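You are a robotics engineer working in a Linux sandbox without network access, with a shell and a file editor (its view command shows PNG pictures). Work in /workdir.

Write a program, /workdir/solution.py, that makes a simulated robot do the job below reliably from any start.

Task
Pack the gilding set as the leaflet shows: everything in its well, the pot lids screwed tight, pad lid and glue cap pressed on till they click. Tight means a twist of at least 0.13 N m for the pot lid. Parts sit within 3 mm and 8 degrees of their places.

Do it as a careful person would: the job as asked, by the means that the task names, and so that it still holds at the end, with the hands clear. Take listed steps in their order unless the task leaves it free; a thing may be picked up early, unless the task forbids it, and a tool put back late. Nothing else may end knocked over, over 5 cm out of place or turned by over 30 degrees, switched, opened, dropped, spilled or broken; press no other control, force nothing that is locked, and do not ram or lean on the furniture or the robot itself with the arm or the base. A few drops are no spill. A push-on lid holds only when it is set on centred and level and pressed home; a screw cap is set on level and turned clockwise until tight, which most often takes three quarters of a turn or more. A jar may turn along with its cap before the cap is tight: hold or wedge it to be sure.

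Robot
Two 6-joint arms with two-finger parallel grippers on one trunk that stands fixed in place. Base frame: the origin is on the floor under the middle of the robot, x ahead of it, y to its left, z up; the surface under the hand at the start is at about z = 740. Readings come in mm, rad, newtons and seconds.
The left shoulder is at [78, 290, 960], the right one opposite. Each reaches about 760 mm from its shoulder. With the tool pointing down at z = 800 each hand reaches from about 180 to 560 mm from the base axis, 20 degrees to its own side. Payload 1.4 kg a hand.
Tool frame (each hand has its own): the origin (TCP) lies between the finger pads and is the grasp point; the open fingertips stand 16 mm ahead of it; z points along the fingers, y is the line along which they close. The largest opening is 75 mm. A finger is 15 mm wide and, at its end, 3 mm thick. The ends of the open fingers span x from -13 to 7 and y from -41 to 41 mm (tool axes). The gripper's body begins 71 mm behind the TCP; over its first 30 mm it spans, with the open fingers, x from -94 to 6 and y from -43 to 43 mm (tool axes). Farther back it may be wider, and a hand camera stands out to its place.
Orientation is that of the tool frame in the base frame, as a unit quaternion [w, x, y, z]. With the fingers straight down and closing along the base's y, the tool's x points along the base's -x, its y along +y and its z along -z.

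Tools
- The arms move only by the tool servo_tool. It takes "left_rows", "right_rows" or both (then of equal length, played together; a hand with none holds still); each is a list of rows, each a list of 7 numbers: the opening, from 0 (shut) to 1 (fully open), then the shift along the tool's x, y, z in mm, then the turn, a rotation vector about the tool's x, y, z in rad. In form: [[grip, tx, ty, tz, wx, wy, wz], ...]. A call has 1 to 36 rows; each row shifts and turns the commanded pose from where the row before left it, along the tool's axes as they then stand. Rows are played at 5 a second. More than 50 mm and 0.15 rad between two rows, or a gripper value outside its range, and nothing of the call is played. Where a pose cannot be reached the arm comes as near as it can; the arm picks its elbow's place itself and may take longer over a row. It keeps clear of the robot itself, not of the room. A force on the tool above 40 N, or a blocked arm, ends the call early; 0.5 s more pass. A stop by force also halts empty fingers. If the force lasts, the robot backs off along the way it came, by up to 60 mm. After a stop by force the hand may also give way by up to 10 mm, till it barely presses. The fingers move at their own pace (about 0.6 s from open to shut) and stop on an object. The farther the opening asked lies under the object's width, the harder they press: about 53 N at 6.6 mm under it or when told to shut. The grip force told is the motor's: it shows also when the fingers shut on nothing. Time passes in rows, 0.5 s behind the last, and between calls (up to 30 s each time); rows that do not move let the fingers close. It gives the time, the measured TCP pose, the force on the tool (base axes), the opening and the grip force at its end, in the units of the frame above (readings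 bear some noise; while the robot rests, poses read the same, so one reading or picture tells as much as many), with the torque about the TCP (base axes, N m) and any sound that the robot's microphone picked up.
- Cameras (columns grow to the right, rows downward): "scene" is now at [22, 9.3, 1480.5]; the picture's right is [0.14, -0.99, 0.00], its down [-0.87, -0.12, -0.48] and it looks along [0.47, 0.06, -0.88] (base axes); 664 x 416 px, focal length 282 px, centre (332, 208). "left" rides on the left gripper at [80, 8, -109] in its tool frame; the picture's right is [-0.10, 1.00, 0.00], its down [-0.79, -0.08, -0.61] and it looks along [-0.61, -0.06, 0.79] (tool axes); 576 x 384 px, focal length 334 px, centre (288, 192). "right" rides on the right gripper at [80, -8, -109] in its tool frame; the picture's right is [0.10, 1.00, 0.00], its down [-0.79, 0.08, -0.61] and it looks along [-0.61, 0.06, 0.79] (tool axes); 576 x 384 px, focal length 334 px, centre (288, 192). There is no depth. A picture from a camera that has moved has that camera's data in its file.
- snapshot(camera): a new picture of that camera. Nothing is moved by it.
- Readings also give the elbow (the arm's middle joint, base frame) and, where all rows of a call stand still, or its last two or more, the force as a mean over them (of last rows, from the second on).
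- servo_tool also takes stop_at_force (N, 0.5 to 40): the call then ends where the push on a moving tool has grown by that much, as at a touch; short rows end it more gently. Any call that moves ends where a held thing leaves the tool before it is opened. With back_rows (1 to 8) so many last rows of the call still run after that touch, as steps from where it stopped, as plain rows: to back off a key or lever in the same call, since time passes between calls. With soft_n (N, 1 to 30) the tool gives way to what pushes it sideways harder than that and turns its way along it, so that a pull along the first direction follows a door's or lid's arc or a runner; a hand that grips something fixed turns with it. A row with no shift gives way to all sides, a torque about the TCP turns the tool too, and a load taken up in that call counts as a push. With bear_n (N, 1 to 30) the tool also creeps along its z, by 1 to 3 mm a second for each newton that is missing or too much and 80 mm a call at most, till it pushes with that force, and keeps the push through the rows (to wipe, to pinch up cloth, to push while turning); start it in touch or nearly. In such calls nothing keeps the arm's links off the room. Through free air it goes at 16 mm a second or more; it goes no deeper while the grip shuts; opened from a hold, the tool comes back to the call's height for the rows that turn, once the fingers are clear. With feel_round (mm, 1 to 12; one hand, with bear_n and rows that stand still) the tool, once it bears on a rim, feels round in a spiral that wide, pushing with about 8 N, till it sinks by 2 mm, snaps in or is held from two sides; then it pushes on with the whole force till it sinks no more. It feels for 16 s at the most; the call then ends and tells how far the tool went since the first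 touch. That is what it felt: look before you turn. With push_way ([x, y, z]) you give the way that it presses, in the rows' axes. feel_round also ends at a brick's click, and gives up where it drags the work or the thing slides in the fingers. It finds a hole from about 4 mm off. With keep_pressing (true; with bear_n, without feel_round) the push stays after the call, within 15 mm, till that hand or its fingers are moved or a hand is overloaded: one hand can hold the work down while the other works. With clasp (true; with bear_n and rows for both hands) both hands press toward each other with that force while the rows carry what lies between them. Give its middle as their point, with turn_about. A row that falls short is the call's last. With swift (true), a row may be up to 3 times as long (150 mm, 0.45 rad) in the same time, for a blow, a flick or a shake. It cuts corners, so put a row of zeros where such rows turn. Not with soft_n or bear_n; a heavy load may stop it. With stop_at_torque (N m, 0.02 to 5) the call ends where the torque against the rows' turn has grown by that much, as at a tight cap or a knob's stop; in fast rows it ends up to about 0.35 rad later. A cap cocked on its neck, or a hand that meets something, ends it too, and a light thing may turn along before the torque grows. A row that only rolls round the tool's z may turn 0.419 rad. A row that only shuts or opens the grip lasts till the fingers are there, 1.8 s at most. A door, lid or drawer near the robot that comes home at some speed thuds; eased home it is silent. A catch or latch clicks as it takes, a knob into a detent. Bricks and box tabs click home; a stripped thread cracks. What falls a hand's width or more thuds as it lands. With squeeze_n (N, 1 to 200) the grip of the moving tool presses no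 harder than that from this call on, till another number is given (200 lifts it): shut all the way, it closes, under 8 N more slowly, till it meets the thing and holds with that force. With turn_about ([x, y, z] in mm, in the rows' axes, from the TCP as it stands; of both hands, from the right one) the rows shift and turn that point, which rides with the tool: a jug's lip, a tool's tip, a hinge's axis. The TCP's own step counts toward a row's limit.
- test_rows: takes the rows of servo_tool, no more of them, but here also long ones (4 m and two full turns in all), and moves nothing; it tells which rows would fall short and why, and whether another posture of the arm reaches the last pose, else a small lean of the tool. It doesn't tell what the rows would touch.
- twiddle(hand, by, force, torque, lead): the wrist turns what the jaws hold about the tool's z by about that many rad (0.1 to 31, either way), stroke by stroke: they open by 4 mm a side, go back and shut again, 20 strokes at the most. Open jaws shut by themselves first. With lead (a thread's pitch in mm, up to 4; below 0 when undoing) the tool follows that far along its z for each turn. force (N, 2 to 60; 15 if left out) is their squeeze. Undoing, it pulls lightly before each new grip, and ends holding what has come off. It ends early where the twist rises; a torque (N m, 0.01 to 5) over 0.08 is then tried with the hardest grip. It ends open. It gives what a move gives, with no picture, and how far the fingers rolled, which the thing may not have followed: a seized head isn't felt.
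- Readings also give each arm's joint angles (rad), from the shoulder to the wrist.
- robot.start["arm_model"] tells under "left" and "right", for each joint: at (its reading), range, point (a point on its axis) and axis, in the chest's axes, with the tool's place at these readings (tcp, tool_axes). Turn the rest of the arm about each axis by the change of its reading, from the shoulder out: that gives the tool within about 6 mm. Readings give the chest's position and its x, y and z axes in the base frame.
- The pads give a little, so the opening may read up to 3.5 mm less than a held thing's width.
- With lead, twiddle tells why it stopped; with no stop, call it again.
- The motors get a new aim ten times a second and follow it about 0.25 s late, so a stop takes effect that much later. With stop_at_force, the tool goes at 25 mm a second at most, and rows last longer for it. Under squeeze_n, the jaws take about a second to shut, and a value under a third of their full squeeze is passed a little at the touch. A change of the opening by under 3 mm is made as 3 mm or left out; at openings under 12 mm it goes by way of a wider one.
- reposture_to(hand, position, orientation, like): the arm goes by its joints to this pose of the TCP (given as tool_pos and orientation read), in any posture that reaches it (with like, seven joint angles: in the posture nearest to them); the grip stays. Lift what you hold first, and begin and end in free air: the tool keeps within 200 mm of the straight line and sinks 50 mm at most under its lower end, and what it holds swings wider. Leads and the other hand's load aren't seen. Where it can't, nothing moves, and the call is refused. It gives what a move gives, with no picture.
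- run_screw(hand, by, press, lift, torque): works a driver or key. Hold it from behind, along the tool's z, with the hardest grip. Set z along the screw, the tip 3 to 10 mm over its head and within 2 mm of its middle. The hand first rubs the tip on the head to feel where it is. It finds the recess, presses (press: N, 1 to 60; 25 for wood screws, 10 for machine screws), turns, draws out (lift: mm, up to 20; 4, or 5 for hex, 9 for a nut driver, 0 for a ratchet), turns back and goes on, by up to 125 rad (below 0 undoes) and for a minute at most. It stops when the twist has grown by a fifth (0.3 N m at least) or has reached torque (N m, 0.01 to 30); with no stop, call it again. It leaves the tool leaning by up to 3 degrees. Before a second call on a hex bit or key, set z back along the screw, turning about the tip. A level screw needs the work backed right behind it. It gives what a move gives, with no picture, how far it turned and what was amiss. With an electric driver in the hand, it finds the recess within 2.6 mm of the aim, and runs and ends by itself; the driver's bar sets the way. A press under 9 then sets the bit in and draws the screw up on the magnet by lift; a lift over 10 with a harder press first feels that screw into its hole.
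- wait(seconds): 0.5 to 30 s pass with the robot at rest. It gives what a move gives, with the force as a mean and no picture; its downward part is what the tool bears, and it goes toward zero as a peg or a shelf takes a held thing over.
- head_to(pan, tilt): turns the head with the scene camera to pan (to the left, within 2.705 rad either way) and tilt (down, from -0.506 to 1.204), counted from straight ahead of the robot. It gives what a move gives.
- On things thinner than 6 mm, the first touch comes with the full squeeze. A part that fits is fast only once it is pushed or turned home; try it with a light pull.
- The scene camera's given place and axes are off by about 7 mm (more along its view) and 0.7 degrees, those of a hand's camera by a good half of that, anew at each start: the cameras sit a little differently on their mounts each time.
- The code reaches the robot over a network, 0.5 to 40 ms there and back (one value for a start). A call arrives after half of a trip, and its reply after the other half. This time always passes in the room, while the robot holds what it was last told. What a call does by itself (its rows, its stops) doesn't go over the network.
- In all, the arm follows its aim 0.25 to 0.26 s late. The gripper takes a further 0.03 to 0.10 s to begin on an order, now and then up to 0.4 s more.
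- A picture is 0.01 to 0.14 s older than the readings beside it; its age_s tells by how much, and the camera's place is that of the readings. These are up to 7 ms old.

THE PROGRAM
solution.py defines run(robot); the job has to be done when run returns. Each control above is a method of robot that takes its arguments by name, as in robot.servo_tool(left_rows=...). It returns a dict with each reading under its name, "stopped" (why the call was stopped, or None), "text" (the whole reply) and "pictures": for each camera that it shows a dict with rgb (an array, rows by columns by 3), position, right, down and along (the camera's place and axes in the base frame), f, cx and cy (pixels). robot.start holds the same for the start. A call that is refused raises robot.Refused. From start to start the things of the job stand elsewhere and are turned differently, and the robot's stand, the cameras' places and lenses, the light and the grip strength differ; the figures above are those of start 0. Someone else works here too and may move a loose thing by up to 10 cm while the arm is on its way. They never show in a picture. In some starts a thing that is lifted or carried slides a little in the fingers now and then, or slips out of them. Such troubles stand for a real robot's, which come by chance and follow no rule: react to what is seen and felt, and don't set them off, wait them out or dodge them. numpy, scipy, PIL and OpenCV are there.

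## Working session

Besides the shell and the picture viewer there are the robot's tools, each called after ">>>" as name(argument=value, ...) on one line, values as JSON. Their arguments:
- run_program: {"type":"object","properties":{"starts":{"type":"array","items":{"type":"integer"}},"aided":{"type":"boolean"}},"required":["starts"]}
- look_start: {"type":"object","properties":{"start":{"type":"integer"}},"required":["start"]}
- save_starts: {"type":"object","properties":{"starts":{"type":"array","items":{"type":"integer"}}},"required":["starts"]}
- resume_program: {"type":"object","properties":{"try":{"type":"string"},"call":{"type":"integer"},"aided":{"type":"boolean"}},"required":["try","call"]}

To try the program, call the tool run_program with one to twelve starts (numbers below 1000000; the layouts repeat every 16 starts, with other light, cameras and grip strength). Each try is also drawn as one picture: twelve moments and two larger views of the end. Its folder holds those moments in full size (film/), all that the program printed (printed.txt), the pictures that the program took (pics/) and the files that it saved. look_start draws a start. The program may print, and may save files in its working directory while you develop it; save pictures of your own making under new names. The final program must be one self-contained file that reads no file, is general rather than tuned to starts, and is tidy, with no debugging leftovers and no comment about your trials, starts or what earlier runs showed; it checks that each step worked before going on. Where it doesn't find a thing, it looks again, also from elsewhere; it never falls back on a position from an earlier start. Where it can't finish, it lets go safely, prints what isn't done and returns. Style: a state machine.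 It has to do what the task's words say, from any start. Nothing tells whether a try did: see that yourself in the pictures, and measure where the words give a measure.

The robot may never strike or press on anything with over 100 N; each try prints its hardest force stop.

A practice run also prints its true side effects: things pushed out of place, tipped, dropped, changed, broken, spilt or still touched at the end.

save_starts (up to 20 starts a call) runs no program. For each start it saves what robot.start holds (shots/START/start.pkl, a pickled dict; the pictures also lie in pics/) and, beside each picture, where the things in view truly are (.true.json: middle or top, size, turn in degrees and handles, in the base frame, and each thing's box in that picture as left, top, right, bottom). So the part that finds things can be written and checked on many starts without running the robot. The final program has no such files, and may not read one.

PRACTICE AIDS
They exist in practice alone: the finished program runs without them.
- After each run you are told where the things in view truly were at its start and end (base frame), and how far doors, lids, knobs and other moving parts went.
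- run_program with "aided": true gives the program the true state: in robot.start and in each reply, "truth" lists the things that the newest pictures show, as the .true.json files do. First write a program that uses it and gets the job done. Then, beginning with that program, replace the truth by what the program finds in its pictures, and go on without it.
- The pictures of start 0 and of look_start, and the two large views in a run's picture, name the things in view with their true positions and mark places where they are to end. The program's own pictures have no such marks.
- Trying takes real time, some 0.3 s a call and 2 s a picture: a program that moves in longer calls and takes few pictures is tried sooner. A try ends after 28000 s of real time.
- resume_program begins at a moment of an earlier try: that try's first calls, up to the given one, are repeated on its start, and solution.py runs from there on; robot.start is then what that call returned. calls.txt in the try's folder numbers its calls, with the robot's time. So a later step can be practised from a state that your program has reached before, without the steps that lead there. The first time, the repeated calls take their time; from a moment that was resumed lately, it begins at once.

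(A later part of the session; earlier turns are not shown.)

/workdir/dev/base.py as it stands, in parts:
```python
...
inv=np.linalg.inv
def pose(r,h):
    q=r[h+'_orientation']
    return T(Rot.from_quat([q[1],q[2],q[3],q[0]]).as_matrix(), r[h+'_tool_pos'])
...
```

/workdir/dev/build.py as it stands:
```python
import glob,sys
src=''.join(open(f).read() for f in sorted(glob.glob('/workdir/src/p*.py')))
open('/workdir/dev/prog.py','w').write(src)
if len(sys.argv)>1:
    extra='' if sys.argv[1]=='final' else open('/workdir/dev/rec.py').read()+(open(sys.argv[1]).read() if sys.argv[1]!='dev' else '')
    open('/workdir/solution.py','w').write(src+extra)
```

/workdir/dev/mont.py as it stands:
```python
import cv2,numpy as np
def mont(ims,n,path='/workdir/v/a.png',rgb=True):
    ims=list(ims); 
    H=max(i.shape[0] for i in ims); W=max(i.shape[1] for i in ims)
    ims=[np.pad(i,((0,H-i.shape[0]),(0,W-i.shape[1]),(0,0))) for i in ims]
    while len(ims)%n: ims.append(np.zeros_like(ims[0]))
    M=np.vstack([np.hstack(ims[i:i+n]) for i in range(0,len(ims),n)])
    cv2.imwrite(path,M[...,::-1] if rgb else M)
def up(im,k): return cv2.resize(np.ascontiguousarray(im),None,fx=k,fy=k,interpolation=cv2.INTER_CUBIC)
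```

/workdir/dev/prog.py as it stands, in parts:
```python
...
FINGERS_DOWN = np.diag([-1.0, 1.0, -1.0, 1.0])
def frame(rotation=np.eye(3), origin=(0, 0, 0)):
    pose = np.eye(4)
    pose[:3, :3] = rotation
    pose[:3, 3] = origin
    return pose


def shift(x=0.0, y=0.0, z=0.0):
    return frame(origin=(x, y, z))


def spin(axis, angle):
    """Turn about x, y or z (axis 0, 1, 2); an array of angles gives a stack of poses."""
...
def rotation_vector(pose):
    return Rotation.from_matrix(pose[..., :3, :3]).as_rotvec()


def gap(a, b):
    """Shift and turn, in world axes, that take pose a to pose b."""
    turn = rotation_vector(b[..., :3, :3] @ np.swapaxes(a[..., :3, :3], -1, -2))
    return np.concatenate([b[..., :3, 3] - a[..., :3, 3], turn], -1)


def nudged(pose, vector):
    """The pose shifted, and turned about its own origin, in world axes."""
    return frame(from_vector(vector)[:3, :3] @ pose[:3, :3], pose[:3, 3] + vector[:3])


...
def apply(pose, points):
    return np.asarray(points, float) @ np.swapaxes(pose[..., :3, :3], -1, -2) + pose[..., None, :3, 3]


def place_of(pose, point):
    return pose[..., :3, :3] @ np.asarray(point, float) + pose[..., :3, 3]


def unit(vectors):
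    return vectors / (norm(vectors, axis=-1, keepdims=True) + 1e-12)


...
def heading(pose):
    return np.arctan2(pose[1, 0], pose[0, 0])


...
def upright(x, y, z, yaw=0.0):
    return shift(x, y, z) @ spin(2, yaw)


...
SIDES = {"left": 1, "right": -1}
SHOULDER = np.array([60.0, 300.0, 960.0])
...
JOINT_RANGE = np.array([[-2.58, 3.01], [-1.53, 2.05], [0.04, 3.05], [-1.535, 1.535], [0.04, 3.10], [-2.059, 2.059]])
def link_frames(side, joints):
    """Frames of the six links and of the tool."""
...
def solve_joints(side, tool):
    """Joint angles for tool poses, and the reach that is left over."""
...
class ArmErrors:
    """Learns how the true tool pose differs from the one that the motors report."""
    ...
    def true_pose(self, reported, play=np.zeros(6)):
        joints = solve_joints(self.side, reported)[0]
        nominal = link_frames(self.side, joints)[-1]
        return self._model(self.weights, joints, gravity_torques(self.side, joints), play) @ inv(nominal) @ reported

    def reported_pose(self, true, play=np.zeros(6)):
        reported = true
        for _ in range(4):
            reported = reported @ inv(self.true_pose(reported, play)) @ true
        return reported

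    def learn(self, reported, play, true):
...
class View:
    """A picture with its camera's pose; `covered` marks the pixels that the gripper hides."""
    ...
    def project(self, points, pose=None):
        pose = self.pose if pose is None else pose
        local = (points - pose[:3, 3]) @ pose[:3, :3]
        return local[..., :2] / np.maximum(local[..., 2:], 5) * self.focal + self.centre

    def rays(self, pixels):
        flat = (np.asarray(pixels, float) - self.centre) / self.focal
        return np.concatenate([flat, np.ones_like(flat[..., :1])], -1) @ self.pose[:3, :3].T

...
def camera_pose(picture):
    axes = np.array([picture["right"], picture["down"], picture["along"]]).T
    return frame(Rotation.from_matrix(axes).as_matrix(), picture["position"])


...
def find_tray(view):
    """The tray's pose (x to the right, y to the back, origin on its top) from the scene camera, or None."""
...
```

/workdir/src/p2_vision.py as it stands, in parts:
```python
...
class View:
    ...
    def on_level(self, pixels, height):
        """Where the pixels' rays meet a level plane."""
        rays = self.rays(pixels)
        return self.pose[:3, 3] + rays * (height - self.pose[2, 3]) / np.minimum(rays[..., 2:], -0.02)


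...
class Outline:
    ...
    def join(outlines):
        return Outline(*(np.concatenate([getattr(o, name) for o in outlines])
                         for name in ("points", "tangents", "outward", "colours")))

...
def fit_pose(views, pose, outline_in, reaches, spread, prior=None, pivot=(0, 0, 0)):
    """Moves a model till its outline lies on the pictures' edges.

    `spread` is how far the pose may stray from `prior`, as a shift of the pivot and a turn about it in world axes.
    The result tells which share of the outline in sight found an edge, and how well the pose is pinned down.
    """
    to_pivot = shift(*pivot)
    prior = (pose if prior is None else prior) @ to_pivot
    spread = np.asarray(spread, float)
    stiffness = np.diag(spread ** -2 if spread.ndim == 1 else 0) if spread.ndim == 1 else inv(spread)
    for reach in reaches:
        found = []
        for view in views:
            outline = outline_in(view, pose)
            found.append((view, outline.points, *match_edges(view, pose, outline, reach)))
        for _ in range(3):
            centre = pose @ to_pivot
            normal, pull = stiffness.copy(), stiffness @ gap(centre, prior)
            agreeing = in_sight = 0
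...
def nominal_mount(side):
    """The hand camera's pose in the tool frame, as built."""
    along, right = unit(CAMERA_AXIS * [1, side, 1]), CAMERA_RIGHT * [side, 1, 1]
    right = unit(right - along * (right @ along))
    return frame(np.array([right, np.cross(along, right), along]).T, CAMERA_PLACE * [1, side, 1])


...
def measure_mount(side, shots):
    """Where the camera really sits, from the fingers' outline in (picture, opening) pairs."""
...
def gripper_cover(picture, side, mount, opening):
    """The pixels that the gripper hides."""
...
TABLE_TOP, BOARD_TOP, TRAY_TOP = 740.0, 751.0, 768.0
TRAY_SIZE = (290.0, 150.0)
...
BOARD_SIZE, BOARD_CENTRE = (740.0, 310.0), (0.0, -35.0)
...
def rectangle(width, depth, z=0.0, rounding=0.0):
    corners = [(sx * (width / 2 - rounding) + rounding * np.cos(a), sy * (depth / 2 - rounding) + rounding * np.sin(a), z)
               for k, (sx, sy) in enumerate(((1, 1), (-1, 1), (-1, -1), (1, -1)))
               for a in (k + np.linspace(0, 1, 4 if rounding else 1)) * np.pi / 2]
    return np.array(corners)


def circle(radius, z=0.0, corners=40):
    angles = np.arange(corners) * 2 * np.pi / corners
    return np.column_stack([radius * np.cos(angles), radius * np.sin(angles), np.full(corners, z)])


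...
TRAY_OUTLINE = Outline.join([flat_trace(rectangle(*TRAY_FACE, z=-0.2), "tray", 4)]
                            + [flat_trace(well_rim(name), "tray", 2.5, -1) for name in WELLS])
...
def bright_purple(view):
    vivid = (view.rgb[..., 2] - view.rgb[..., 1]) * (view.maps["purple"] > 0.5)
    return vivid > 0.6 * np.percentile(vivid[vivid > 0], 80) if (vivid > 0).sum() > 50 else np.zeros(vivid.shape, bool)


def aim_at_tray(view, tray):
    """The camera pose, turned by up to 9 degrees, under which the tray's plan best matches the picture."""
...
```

```bash
cd /workdir/dev; python - <<'E'
import pickle,sys
from mont import *
ims=[]
for run in ('005_start0','005_start14','006_start1','006_start4'):
    L=pickle.load(open(f'/workdir/runs/{run}/log.pkl','rb')); ims.append(up(L[0]['pic']['rgb'][0:330,100:600],1.75))
mont(ims,2)
E
```

```text
(no output)
```

View /workdir/v/a.png

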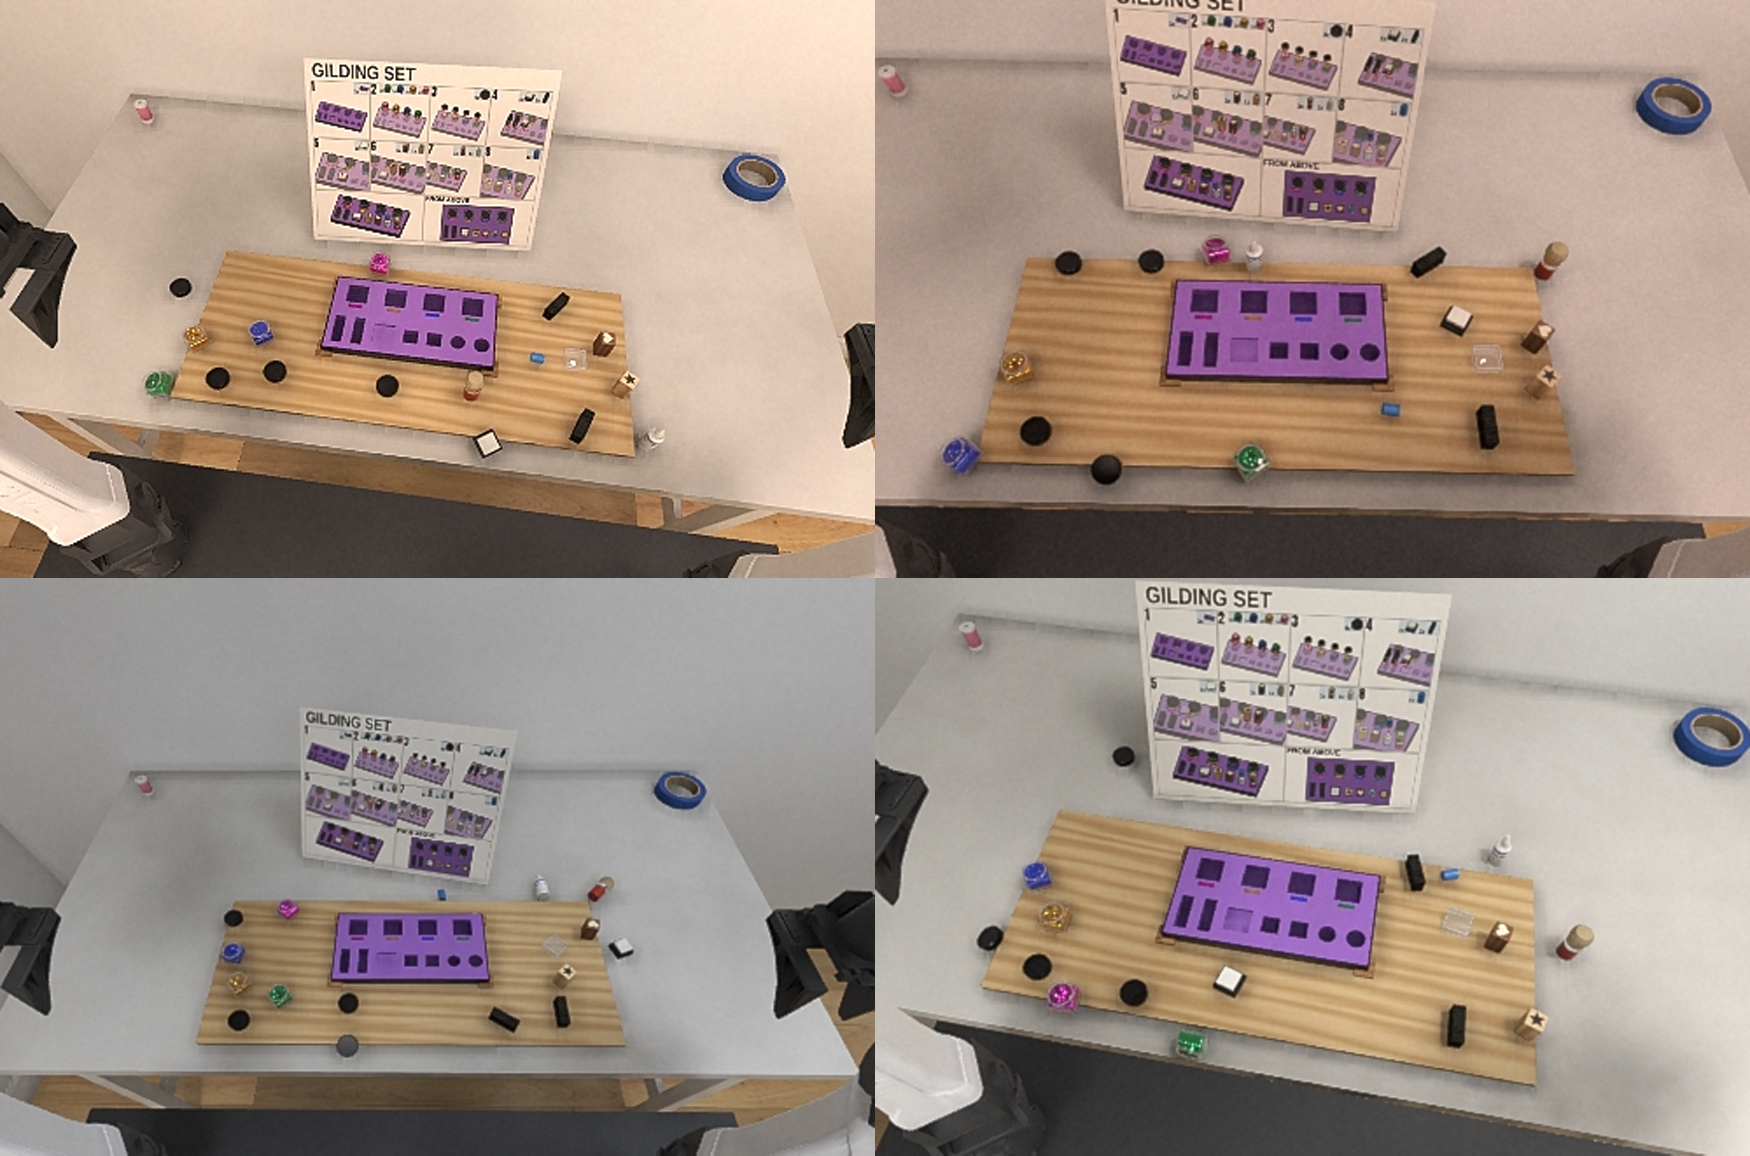

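```bash
cd /workdir/dev; python - <<'E'
import pickle,sys
from mont import *
L=pickle.load(open('/workdir/runs/006_start1/log.pkl','rb'))
L4=pickle.load(open('/workdir/runs/006_start4/log.pkl','rb'))
def crop(e,x,y,r=72):
    im=np.pad(e['pic']['rgb'][::-1,::-1],((r,r),(r,r),(0,0))); return up(im[y:y+2*r,x:x+2*r],3)
mont([crop(L[28],285,275),crop(L[20],145,310),crop(L[48],295,255),crop(L[50],168,335),crop(L[46],295,260),crop(L[50],298,250),crop(L[54],280,305),crop(L[56],282,310),crop(L[52],265,265),crop(L[18],305,240),crop(L[14],308,255),crop(L[42],290,280)],4)
mont([L4[i]['pic']['rgb'][::-1,::-1] for i in (14,16,24,50,52,56)],3,'/workdir/v/b.png')
E
```

```text
(no output)
```

View /workdir/v/a.png

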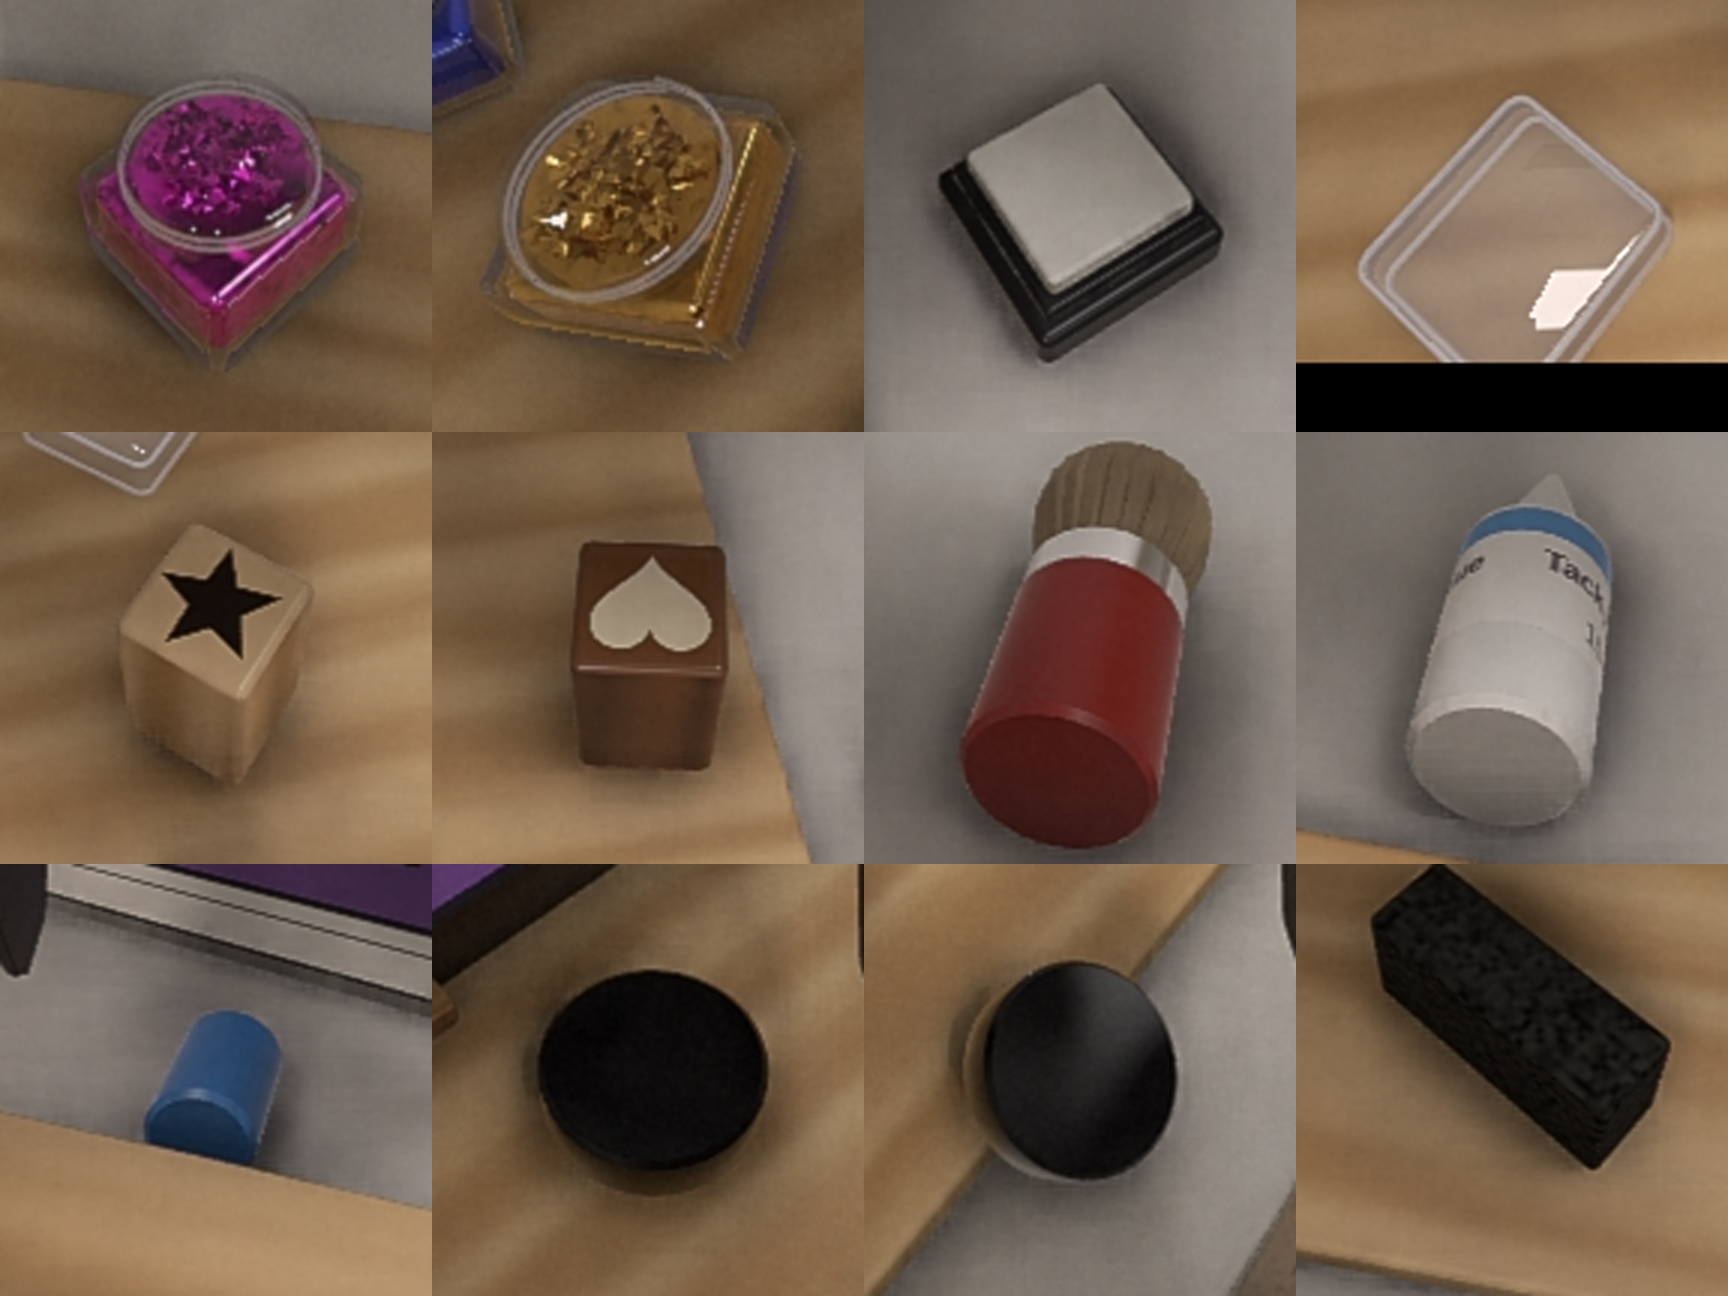

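View /workdir/v/b.png

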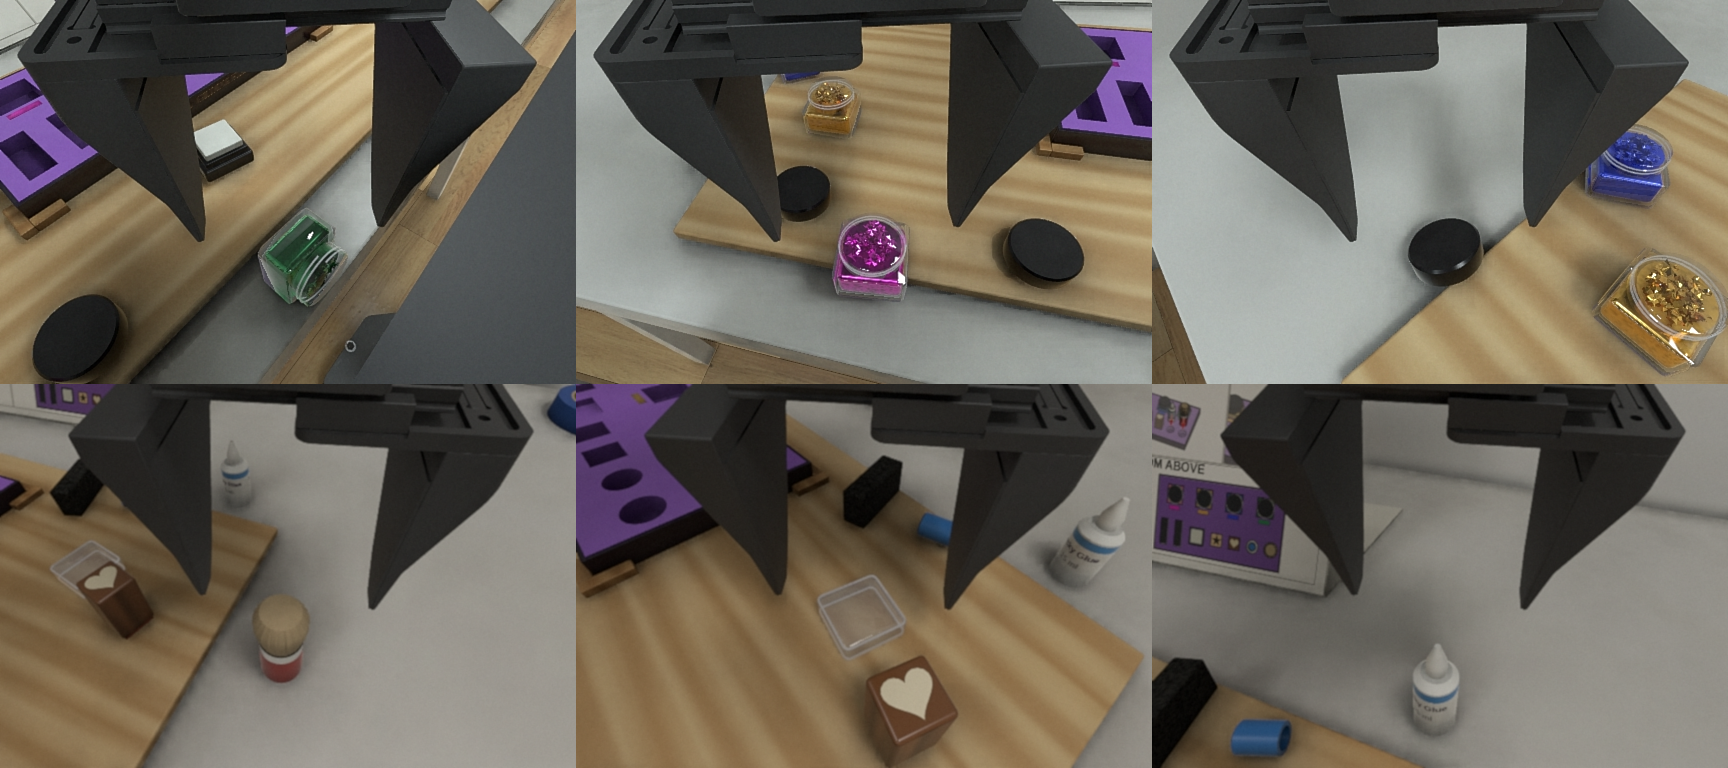

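```bash
cd /workdir/dev; cat > leaf.py <<'E'
from prog import *
import pickle
np.set_printoptions(precision=1,suppress=True,linewidth=190)
C={'005_start0':[(304,58),(561,70),(313,239),(530,250)],'006_start1':[(301,130),(517,152),(303,282),(488,306)],'006_start4':[(260,3),(576,18),(278,221),(541,235)]}
TR={'005_start0':(482,50),'006_start1':(482,0),'006_start4':(432,100),'005_start14':(432,0)}
Vs={}
for run in TR:
    p=pickle.load(open(f'/workdir/runs/{run}/log.pkl','rb'))[0]['pic']; v=View(p,camera_pose(p)); t=find_tray(v)
    v.pose=upright(*TR[run],768,-np.pi/2)@inv(t)@v.pose; Vs[run]=v
def model(g,x,y,yaw):
    w,h,l,z0=g
    return apply(upright(x,y,z0,yaw),[[h*np.sin(l),w/2,h*np.cos(l)],[h*np.sin(l),-w/2,h*np.cos(l)],[0,w/2,0],[0,-w/2,0]])
def res(p):
    return np.concatenate([(Vs[r].project(model([*p[:3],741],*p[3+3*i:6+3*i]))-((np.array(C[r])+.5)/1.75-.5+[100,0])).ravel() for i,r in enumerate(C)])
s=least_squares(res,[400,300,.3]+[650,0,0]*3); print(s.x[:2],np.degrees(s.x[2]),s.x[3:].reshape(3,3)*[1,1,57],abs(s.fun).max())
for i,r in enumerate(C):
    v=Vs[r]; x,y,yaw=s.x[3+3*i:6+3*i]; P=upright(x,y,741,yaw)@spin(1,s.x[2])
    n,lab,st,ce=cv2.connectedComponentsWithStats((v.maps['purple']>.5).astype(np.uint8))
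    for k in np.argsort(-st[1:,4])[:6]+1:
        d=v.rays(ce[k])@P[:3,:3]; o=place_of(inv(P),v.pose[:3,3]); q=o-d*o[0]/d[0]
        print(r,st[k],q,place_of(inv(upright(x,y,0,yaw)),place_of(P,q)))
E
python leaf.py; grep -h -o '"name": "[^"]*"' /workdir/shots/*/pics/*.true.json | sort | uniq -c
```

```text
[427.7 304.6] 31.215483691941287 [[678.1  55.4   4. ]
 [694.8  36.9 -10.2]
 [630.5 121.6   6.3]] 0.9759790183337884
005_start0 [ 285  160   98   49 3522] [   0.     9.5 -169.8] [-88.    9.5 595.8]
005_start0 [370 124  20   7  70] [   0.  -124.7   48.6] [  25.2 -124.7  782.6]
005_start0 [294  64  12   7  55] [  0.  138.7 219.6] [113.8 138.7 928.8]
005_start0 [318 121   5   4  14] [ 0.  71.1 55.1] [ 28.6  71.1 788.2]
005_start0 [246 192   9   4  12] [   0.   340.4 -234.5] [-121.5  340.4  540.4]
005_start0 [362 126   2   3   6] [  0.  -71.6  46.5] [ 24.1 -71.6 780.7]
006_start1 [ 290  192   89   38 3231] [   0.   -53.7 -184.5] [-95.6 -53.7 583.2]
006_start1 [335 150  34  19 396] [  0.  -97.1  47. ] [ 24.4 -97.1 781.2]
006_start1 [283 141  31  20 178] [  0.  116.2  49.8] [ 25.8 116.2 783.6]
006_start1 [277  96  21  12 152] [  0.  156.  223.3] [115.7 156.  932. ]
006_start1 [299 145   5   5  19] [ 0.  98.2 66. ] [ 34.2  98.2 797.4]
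006_start1 [315 151   3   4   9] [ 0.  39.3 54.5] [ 28.3  39.3 787.6]
006_start4 [ 265  155  123   67 5823] [   0.     9.3 -185.6] [-96.2   9.3 582.3]
006_start4 [348 104  48  25 709] [   0.  -101.7   47.4] [  24.6 -101.7  781.6]
006_start4 [260  33  32  18 352] [  0.  154.5 221.7] [114.9 154.5 930.6]
006_start4 [273  98  45  25 329] [  0.  112.8  48.3] [ 25.  112.8 782.3]
006_start4 [297 102   6   8  34] [ 0.  96.1 64.6] [ 33.5  96.1 796.2]
006_start4 [319 108   4   9  26] [ 0.  37.3 51.9] [ 26.9  37.3 785.4]
     48 "name": "blue flake pot"
     12 "name": "dropper cap"
     48 "name": "felt glue pad"
      6 "name": "gilding set project board"
     39 "name": "glue pad lid"
     48 "name": "gold flake pot"
     45 "name": "green flake pot"
     45 "name": "magenta flake pot"
     48 "name": "new heart stamp"
     48 "name": "new star stamp"
    189 "name": "pot lid"
     96 "name": "set sponge"
     48 "name": "stubby dusting brush"
     48 "name": "tacky glue dropper"
```

```bash
cd /workdir; df -h . | tail -1; du -sh runs/*; ls runs/006_start1/pics | head -12; head -12 runs/006_start1/calls.txt | cut -c1-220; python - <<'E'
import pickle
L=pickle.load(open('/workdir/runs/006_start1/log.pkl','rb'))
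print(L[20]['r']); print({k:v for k,v in L[20]['pic'].items() if k!='rgb'})
E
```

```text
/dev/vda        252G  1.9G   80G   3% /
948K	runs/002_start1
6.7M	runs/003_start10
5.6M	runs/004_start0
5.3M	runs/004_start14
58M	runs/005_start0
57M	runs/005_start14
66M	runs/006_start1
67M	runs/006_start4
5.1M	runs/007_start0
4.5M	runs/007_start1
000_left.json
000_left.png
000_right.json
000_right.png
000_scene.json
000_scene.png
003_scene.json
003_scene.png
006_left.json
006_left.png
009_left.json
009_left.png
1 2.8 s servo_tool
2 3.7 s servo_tool
3 3.7 s snapshot
4 6.6 s servo_tool
5 8.0 s servo_tool
6 8.0 s snapshot
7 9.5 s servo_tool
8 9.5 s snapshot
9 11.0 s servo_tool
10 11.1 s snapshot
11 12.6 s servo_tool
12 12.6 s snapshot
{'stopped': None, 'text': "time_s: 52.5\nleft_tool_pos: [376.6, 234.5, 811.6]\nleft_orientation: [0.003, 0.296, 0.955, 0.001]\nleft_ft_force: [0.3, -0.5, 1.0]\nleft_wrist_torque: [-0.01, 0.03, 0.02]\nleft_grip_width: 74.5\nleft_grip_force: 0.0\nleft_joint angles: [0.251, 0.52, 0.0, 1.866, 0.75, 1.573, -0.349]\nleft_elbow: [206.1, 261.9, 1188.9]\nright_tool_pos: [249.3, -480.9, 999.8]\nright_orientation: [0.0, 0.0, 1.0, -0.002]\nright_ft_force: [-0.5, -0.2, -0.9]\nright_wrist_torque: [-0.05, 0.01, 0.05]\nright_grip_width: 74.9\nright_grip_force: 0.0\nright_joint angles: [-0.656, 0.087, 0.0, 1.656, 1.396, 1.574, -0.658]\nright_elbow: [94.0, -326.1, 1223.0]\nleft joints allow a turn about the tool's z of: [1.745, -2.443]\nchest position: [-0.1, -0.0, 960.0]\nchest axes: [[1.0, 0.0, 0.0], [0.0, 1.0, 0.0], [0.0, 0.0, 1.0]]\nhead pan, tilt: [0.017, 0.995]", 'time_s': 52.5, 'left_tool_pos': [376.6, 234.5, 811.6], 'left_orientation': [0.003, 0.296, 0.955, 0.001], 'left_ft_force': [0.3, -0.5, 1.0], 'left_wrist_torque': [-0.01, 0.03, 0.02], 'left_grip_width': 74.5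, 'left_grip_force': 0.0, 'left_joint angles': [0.251, 0.52, 0.0, 1.866, 0.75, 1.573, -0.349], 'left_elbow': [206.1, 261.9, 1188.9], 'right_tool_pos': [249.3, -480.9, 999.8], 'right_orientation': [0.0, 0.0, 1.0, -0.002], 'right_ft_force': [-0.5, -0.2, -0.9], 'right_wrist_torque': [-0.05, 0.01, 0.05], 'right_grip_width': 74.9, 'right_grip_force': 0.0, 'right_joint angles': [-0.656, 0.087, 0.0, 1.656, 1.396, 1.574, -0.658], 'right_elbow': [94.0, -326.1, 1223.0], "left joints allow a turn about the tool's z of": [1.745, -2.443], 'chest position': [-0.1, -0.0, 960.0], 'chest axes': [[1.0, 0.0, 0.0], [0.0, 1.0, 0.0], [0.0, 0.0, 1.0]], 'head pan, tilt': [0.017, 0.995]}
{'position': array([314.9, 286.5, 920.8]), 'right': array([0.6432, 0.7657, 0.0032]), 'down': array([ 0.6025, -0.5087,  0.6151]), 'along': array([ 0.4726, -0.3936, -0.7885]), 'f': 334.3, 'cx': 288.0, 'cy': 192.0, 'age_s': 0.014}
```

```bash
cd /workdir; cat > src/p4_room.py <<'E'


# ------------------------------------------------------------------------------------------------ obstacles

CELL, MAP_CORNER, MAP_SHAPE = 2.0, np.array([-100.0, -900.0]), (650, 900)
LEAFLET_WIDTH, LEAFLET_DEPTH, LEAFLET_HEIGHT = 430.0, 160.0, 262.0
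TABLE_RIM = 75.0


def cells(points):
    return np.clip(np.round((points[..., :2] - MAP_CORNER) / CELL).astype(int), 0, np.array(MAP_SHAPE) - 1)


def pile(heights, points, height, margin=0.0):
    """Raises a height map over the convex footprint of some points."""
    ring = circle(margin, corners=8)
    hull = cv2.convexHull(cells((points[:, None] + ring).reshape(-1, 3))[:, ::-1].astype(np.int32))
    x, y, width, depth = cv2.boundingRect(hull)
    patch = cv2.fillConvexPoly(np.zeros((depth, width), np.float32), hull - [x, y], float(height))
    np.maximum(heights[y:y + depth, x:x + width], patch, out=heights[y:y + depth, x:x + width])


def clearance(heights, poses, points):
    """How high the lowest of some points, carried by each pose, stays over a height map."""
    world = apply(poses, points)
    index = cells(world)
    return (world[..., 2] - heights[index[..., 0], index[..., 1]]).min(-1)


def hand_points(opening):
    """Points on the fingers, the gripper's body, the camera and the wrist, in the tool frame."""
    profile = [(6, z) for z in (16, 8, 0, -12, -25, -38, -50)] + [
        (0, 16), (-6, 16), (-13, 8), (-21, 0), (-31, -10), (-42, -20), (-52, -26), (-63, -33), (-80, -38), (-100, -44)]
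    fingers = [(x, sign * (opening / 2 + outer * np.interp(z, [-50, -12, 16], [24, 8, 3])), z)
               for x, z in profile for sign in (-1, 1) for outer in (0, 1)]
    body = itertools.product(np.linspace(-100, 10, 7), np.linspace(-70, 70, 8), [-57])
    back = itertools.product([-100, 10], np.linspace(-70, 70, 8), [-95])
    camera = itertools.product([66, 86, 108], [-28, -9, 9, 28], [-98, -140])
    stalk = itertools.product([28, 48], [-18, 0, 18], [-96])
    wrist = [point + [-44, 0, z] for point in circle(42, corners=10) for z in (-130, -180)]
    return np.array([*fingers, *body, *back, *camera, *stalk, *wrist], float)


def find_leaflet(view, tray):
    """The middle of the leaflet's foot (y to the back), from the two dark pictures in its lowest row, or None."""
    count, _, stats, centres = cv2.connectedComponentsWithStats((view.maps["purple"] > 0.5).astype(np.uint8))
    spots = [view.on_level(centres[i], TABLE_TOP + 42) for i in np.argsort(-stats[1:, cv2.CC_STAT_AREA])[:5] + 1]
    spots = sorted((spot for spot in spots if place_of(inv(tray), spot)[1] > 110), key=lambda spot: place_of(inv(tray), spot)[1])
    if len(spots) < 2 or abs(norm(spots[0] - spots[1]) - 213) > 30:
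        return None
    left, right = sorted(spots[:2], key=lambda spot: place_of(inv(tray), spot)[0])
    return upright(*(left + right)[:2] / 2, TABLE_TOP, np.arctan2(*(right - left)[1::-1])) @ shift(-7, -25)


class Room:
    """The fixed things: table, board, tray, leaflet and the robot's own posts."""

    def __init__(self, tray, leaflet):
        self.tray = tray
        self.board = tray @ shift(*BOARD_CENTRE, BOARD_TOP - TRAY_TOP)
        self.leaflet = self.board @ shift(0, BOARD_SIZE[1] / 2 + 40, TABLE_TOP - BOARD_TOP) if leaflet is None else leaflet
        self.heights = np.zeros(MAP_SHAPE, np.float32)
        pile(self.heights, apply(self.board, rectangle(1700, 900) + [0, 450 - BOARD_SIZE[1] / 2 - TABLE_RIM, 0]), TABLE_TOP)
        pile(self.heights, apply(self.board, rectangle(*BOARD_SIZE)), BOARD_TOP)
        for corner in rectangle(TRAY_SIZE[0] - 16, TRAY_SIZE[1] - 16):
            pile(self.heights, apply(tray, rectangle(34, 34) + corner), BOARD_TOP + 7)
        pile(self.heights, apply(tray, rectangle(*TRAY_SIZE)), TRAY_TOP)
        for back in np.arange(0, LEAFLET_DEPTH, 4):
            strip = rectangle(LEAFLET_WIDTH, LEAFLET_DEPTH - back) + [0, (LEAFLET_DEPTH + back) / 2, 0]
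            pile(self.heights, apply(self.leaflet, strip), TABLE_TOP + (back + 4) * LEAFLET_HEIGHT / LEAFLET_DEPTH, 8)
        for post in (SHOULDER, SHOULDER * [1, -1, 1], np.zeros(3)):
            pile(self.heights, circle(70) + post, 1050)

    def ground(self, point):
        """Height of the table, the board or the tray under a point."""
        if (abs(place_of(inv(self.tray), point)[:2]) < np.array(TRAY_SIZE) / 2).all():
            return TRAY_TOP
        return BOARD_TOP if (abs(place_of(inv(self.board), point)[:2]) < np.array(BOARD_SIZE) / 2).all() else TABLE_TOP
E
cat > src/p5_arm.py <<'E'


# ------------------------------------------------------------------------------------------------- the arms

FULL_OPENING = 75.0
TRAY_COLOUR = np.array([135.0, 92.0, 167.0])


def reach_margin(side, poses):
    """How far reported poses lie inside the arm's reach and its joints' ranges; 1 is a safe distance."""
    joints, spare = solve_joints(side, poses)
    inside = np.minimum(joints - JOINT_RANGE[:, 0], JOINT_RANGE[:, 1] - joints).min(-1)
    return np.minimum(spare / 10, inside / 0.07)


def white_balance(view):
    return TRAY_COLOUR / np.median(view.rgb[bright_purple(view)], axis=0)


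class Arm:
    """One arm with its gripper and camera; all poses given to it are true poses in the world."""

    def __init__(self, robot, hand):
        self.robot, self.hand, self.side = robot, hand, SIDES[hand]
        self.errors = ArmErrors(self.side)
        self.mount = nominal_mount(self.side)
        self.balance = np.ones(3)
        self.play = np.zeros(6)
        self.drift = np.zeros(6)
        self.read(robot.start)
        self.command = self.reported
        self.grip = min(self.opening / FULL_OPENING, 1.0)
        self.reported_mount = inv(self.reported) @ camera_pose(robot.start["pictures"][hand])

    def read(self, reply):
        w, x, y, z = reply[f"{self.hand}_orientation"]
        self.reported = frame(Rotation.from_quat([x, y, z, w]).as_matrix(), reply[f"{self.hand}_tool_pos"])
        self.opening = reply[f"{self.hand}_grip_width"]

    @property
    def pose(self):
        return nudged(self.errors.true_pose(self.reported, self.play), self.drift)

    def to_reported(self, pose):
        return self.errors.reported_pose(nudged(pose, -self.drift), self.play)

    def margin(self, poses):
        return reach_margin(self.side, self.errors.reported_pose(poses))

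    def follow(self, commands, **options):
        """Plays one row for each commanded pose and returns the last reply."""
        lag = gap(self.command, self.reported)
        passed = [self.reported] + [nudged(pose, lag) for pose in commands[:-1] if not np.allclose(pose, commands[-1])]
        steps = inv([self.command, *commands[:-1]]) @ np.array(commands)
        rows = np.column_stack([np.full(len(steps), self.grip), steps[:, :3, 3], rotation_vector(steps)]).round(6).tolist()
        for first in range(0, len(rows), 36):
            reply = self.robot.servo_tool(**{f"{self.hand}_rows": rows[first:first + 36]}, **options)
            if reply["stopped"]:
                break
        self.read(reply)
        moved_itself = reply["stopped"] or "bear_n" in options or "soft_n" in options
        self.command = self.reported if moved_itself else commands[-1]
        for turn in np.diff(solve_joints(self.side, np.array(passed + [self.reported]))[0], axis=0):
            self.play = np.clip(self.play + turn / 0.002, -1, 1)
        return reply

    def move(self, target, pace=25.0, rest=0, **options):
        """Goes straight from where the tool is to a pose, `pace` mm a row."""
        way = gap(self.reported, self.to_reported(target))
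        count = int(max(norm(way[:3]) / pace, norm(way[3:]) / min(pace / 150, 0.13))) + 1
        commands = [nudged(self.command, way * (i + 1) / count) for i in range(count)]
        return self.follow(commands + commands[-1:] * rest, **options)

    def settle(self, target, tolerance=1.0, tries=4):
        """Corrects the tool's pose till it is near the target."""
        for _ in range(tries):
            error = gap(self.pose, target)
            if norm(error[:2]) < tolerance and abs(error[2]) < 2 * tolerance and norm(error[3:]) < 0.01 * tolerance:
                break
            self.move(nudged(self.pose, 0.8 * error), pace=8)

    def travel(self, target, heights, load=np.zeros((0, 3)), pace=36.0):
        """Goes joint by joint to a pose, over an arch that clears the height map with the hand and its load."""
        lag = gap(self.command, self.reported)
        if norm(lag[:3]) > 6 or norm(lag[3:]) > 0.02:
            self.command = self.reported
        self.drift = np.zeros(6)
        start, end = solve_joints(self.side, np.array([self.command, self.to_reported(target)]))[0]
        points = np.vstack([hand_points(max(self.opening, self.grip * FULL_OPENING)), load])
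        for lift in np.arange(0, 0.6, 0.03):
            arch = np.array([0, -lift, 0, lift, 0, 0])
            top = np.clip(np.linspace(start, end, 80) + arch, *JOINT_RANGE.T)
            if clearance(heights, self.errors.true_pose(link_frames(self.side, top)[-1]), points).min() > 11:
                break
        path = link_frames(self.side, np.vstack([np.linspace(start, top[0], 20), top, np.linspace(top[-1], end, 20)]))[-1]
        path = path @ inv(path[0]) @ self.command
        steps = gap(path[:-1], path[1:])
        run = np.append(0, np.cumsum(np.maximum(norm(steps[:, :3], axis=1) / pace, norm(steps[:, 3:], axis=1) / 0.11)))
        marks = np.linspace(0, run[-1], int(run[-1]) + 2)[1:]
        commands = list(path[np.minimum(np.searchsorted(run, marks - 1e-9), len(path) - 1)])
        return self.follow(commands + commands[-1:])

    def set_grip(self, opening, **options):
        self.grip = float(np.clip(opening / FULL_OPENING, 0, 1))
        return self.follow([self.command], **options)

    def look(self):
        picture = self.robot.snapshot(camera=self.hand)["pictures"][self.hand]
        self.reported = camera_pose(picture) @ inv(self.reported_mount)
        return self.view_of(picture)

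    def view_of(self, picture):
        return View(picture, self.pose @ self.mount, self.balance, gripper_cover(picture, self.side, self.mount, self.opening))

    def viewpoints(self, target, distance, heights, dip=0.3):
        """Reachable, clear tool poses from which the camera sees a point `dip` beyond its picture's middle."""
        yaw, pitch, bank = np.meshgrid(np.radians(np.arange(-180, 180, 15)), np.radians(np.arange(-40, 31, 10)),
                                       np.radians([-15, 0, 15]))
        poses = spin(2, yaw.ravel()) @ spin(1, pitch.ravel()) @ spin(0, bank.ravel()) @ FINGERS_DOWN
        poses[:, :3, 3] = target - place_of(poses, place_of(self.mount, distance * unit(np.array([0, -dip, 1]))))
        return poses[(self.margin(poses) > 2) & (clearance(heights, poses, hand_points(FULL_OPENING)) > 14)]
E
python - <<'E'
import re
p='/workdir/src/p2_vision.py'; s=open(p).read()
s=s.replace('''    spread = np.asarray(spread, float)
    stiffness = np.diag(spread ** -2 if spread.ndim == 1 else 0) if spread.ndim == 1 else inv(spread)
''','''    stiffness = np.diag(np.asarray(spread, float) ** -2) if np.ndim(spread) == 1 else inv(spread)
''')
open(p,'w').write(s)
E
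cat > src/p9_job.py <<'E'


# -------------------------------------------------------------------------------------------------- the job

TALLEST_PART = 66.0


class Job:
    def __init__(self, robot):
        self.robot = robot
        self.arms = {hand: Arm(robot, hand) for hand in SIDES}
        self.room = None
        self.scene_error = np.eye(4)
        self.scene_balance = np.ones(3)

    def park(self, arm, heights):
        arm.travel(shift(250, 480 * arm.side, 1000) @ FINGERS_DOWN, heights)

    def scene_view(self):
        picture = self.robot.snapshot(camera="scene")["pictures"]["scene"]
        return View(picture, self.scene_error @ camera_pose(picture), self.scene_balance)

    def find_room(self):
        for arm in self.arms.values():
            self.park(arm, np.full(MAP_SHAPE, BOARD_TOP + TALLEST_PART))
        view = self.scene_view()
        seen = find_tray(view)
        tray = upright(*seen[:2, 3], TRAY_TOP, heading(seen))
        self.scene_error = tray @ inv(seen)
        self.scene_balance = white_balance(view)
        self.room = Room(tray, find_leaflet(self.scene_view(), tray))

    def blind_heights(self):
        return np.maximum(self.room.heights, BOARD_TOP + TALLEST_PART)

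    def sight_tray(self, arm, view, outline=TRAY_OUTLINE, rough=False):
        camera = aim_at_tray(view, self.room.tray) if rough else view.pose
        view.pose = camera
        reaches, spread = ((16, 10, 6, 3, 2, 1.5), [15, 15, 15, 0.05, 0.05, 0.05]) if rough else ((6, 3, 2, 1.5), [3, 3, 3, 0.01, 0.01, 0.01])
        fit = fit_pose([view], self.room.tray, lambda *_: outline, reaches, spread, pivot=place_of(inv(self.room.tray), arm.pose[:3, 3]))
        if fit.share < 0.6 or fit.count < 120:
            return fit, False
        view.pose = self.room.tray @ inv(fit.pose) @ camera
        tool = view.pose @ inv(arm.mount)
        arm.errors.learn(arm.reported, arm.play, tool)
        return fit, True

    def calibrate(self, arm):
        heights = self.blind_heights()
        poses = np.concatenate([arm.viewpoints(place_of(self.room.tray, (u, v, 0)), 250, heights + 25, 0.2)
                                for u in (-70, 0, 70) for v in (-20, 30)])
        joints = solve_joints(arm.side, poses)[0]
        order = [np.argmin(norm(joints - joints.mean(0), axis=1))]
        arm.travel(poses[order[0]], heights + 25)
        shots = []
        for opening in (25, 50, FULL_OPENING):
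            arm.set_grip(opening)
            arm.set_grip(opening)
            shots.append((self.robot.snapshot(camera=arm.hand)["pictures"][arm.hand], arm.opening))
        arm.mount, share = measure_mount(arm.side, shots)
        arm.balance = white_balance(arm.view_of(shots[-1][0]))
        for _ in range(9):
            arm.travel(poses[order[-1]], heights + 15)
            self.sight_tray(arm, arm.look(), rough=len(arm.errors.samples) < 4)
            order.append(np.argmax(norm((joints[:, None] - joints[order]) * [2, 2, 2, 1, 1, 0.6], axis=2).min(1)))

    def survey(self, arm):
        heights = self.blind_heights()
        views = []
        arm.set_grip(0)
        for u, v in ((90, -160), (90, -10), (90, 150), (290, 200), (400, 130), (380, -10), (330, -160)):
            target = place_of(self.room.board, (-arm.side * u, v, 0))
            poses = arm.viewpoints(target, 290, heights)
            if len(poses):
                down = -(poses @ arm.mount)[:, 2, 2]
                facing = poses[:, :3, 0] @ -self.room.board[:3, 1]
                arm.travel(poses[np.argmax(3 * down + facing - abs(poses[:, 2, 1]))], heights)
                views.append(arm.look())
        return views
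E
cat > dev/rec.py <<'E'


# ---- development recorder
import pickle, time
np.set_printoptions(precision=2, suppress=True, linewidth=200)
_LOG = open("log.txt", "w"); _REC = open("rec.pkl", "wb")
def log(*a):
    print(*a, file=_LOG); _LOG.flush()
def rec(**k):
    pickle.dump(k, _REC); _REC.flush()
def fmt(v): return np.array2string(np.asarray(v) * [1, 1, 1, 57.3, 57.3, 57.3])
class Spy:
    def __init__(s, robot): s._r = robot; s.start = robot.start; s.n = 0; s.t = 0; s.truth = robot.start.get("truth"); s.last = robot.start
    def __getattr__(s, name):
        f = getattr(s._r, name)
        if name == "Refused": return f
        def call(**k):
            r = f(**k); s.n += 1; s.t = r.get("time_s", s.t)
            if r.get("truth") is not None and name == "snapshot": s.truth = r["truth"]
            if name != "snapshot":
                s.last = r
                extra = [l for l in r["text"].split("\n") if not l.startswith(("time_s", "left_", "right_", "chest", "head pan", "left joints allow", "right joints allow", "truth"))]
                if extra or r.get("stopped"): log(f"  [{s.n} {s.t}] {name}", {a: b for a, b in k.items() if "rows" not in a}, "STOP:", r.get("stopped"), "|", " / ".join(extra)[:400])
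            else:
                p = r["pictures"][k["camera"]]
                rec(kind="pic", n=s.n, cam=k["camera"], meta={a: b for a, b in p.items() if a != "rgb"}, truth=r.get("truth"))
            return r
        return call
_look = Arm.look
def _rec_look(self):
    v = _look(self); v.n = self.robot.n
    rec(kind="view", n=v.n, hand=self.hand, pose=v.pose, mount=self.mount, opening=self.opening, balance=self.balance, reported=self.reported, play=self.play.copy())
    return v
Arm.look = _rec_look
E
cat > dev/x_survey.py <<'E'
_st = Job.sight_tray
def _sight(self, arm, view, **k):
    before = arm.pose; t = time.time(); fit, ok = _st(self, arm, view, **k)
    log("tray", arm.hand, view.n, ok, round(fit.share, 2), int(fit.count), "pred err", fmt(gap(before, view.pose @ inv(arm.mount))), "res", fmt(gap(arm.pose, view.pose @ inv(arm.mount))), round(time.time() - t, 2))
    return fit, ok
Job.sight_tray = _sight
def run(robot):
    robot = Spy(robot); job = Job(robot); job.find_room()
    log("tray", job.room.tray[:3, 3], "leaflet", job.room.leaflet[:3, 3], heading(job.room.leaflet))
    for arm in job.arms.values():
        job.calibrate(arm)
        rec(kind="survey", n=[v.n for v in job.survey(arm)])
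        job.park(arm, job.blind_heights()); arm.set_grip(75)
    job.scene_view()
    rec(kind="room", tray=job.room.tray, leaflet=job.room.leaflet, scene_error=job.scene_error, scene_balance=job.scene_balance, start_truth=robot.start.get("truth"))
    pickle.dump(dict(tray=job.room.tray, leaflet=job.room.leaflet, scene_error=job.scene_error, scene_balance=job.scene_balance, arms={h: dict(weights=a.errors.weights, samples=a.errors.samples, mount=a.mount, balance=a.balance) for h, a in job.arms.items()}), open("state.pkl", "wb"))
E
python dev/build.py dev/x_survey.py && python -c "import ast;ast.parse(open('solution.py').read())"
```

```text
(no output)
```

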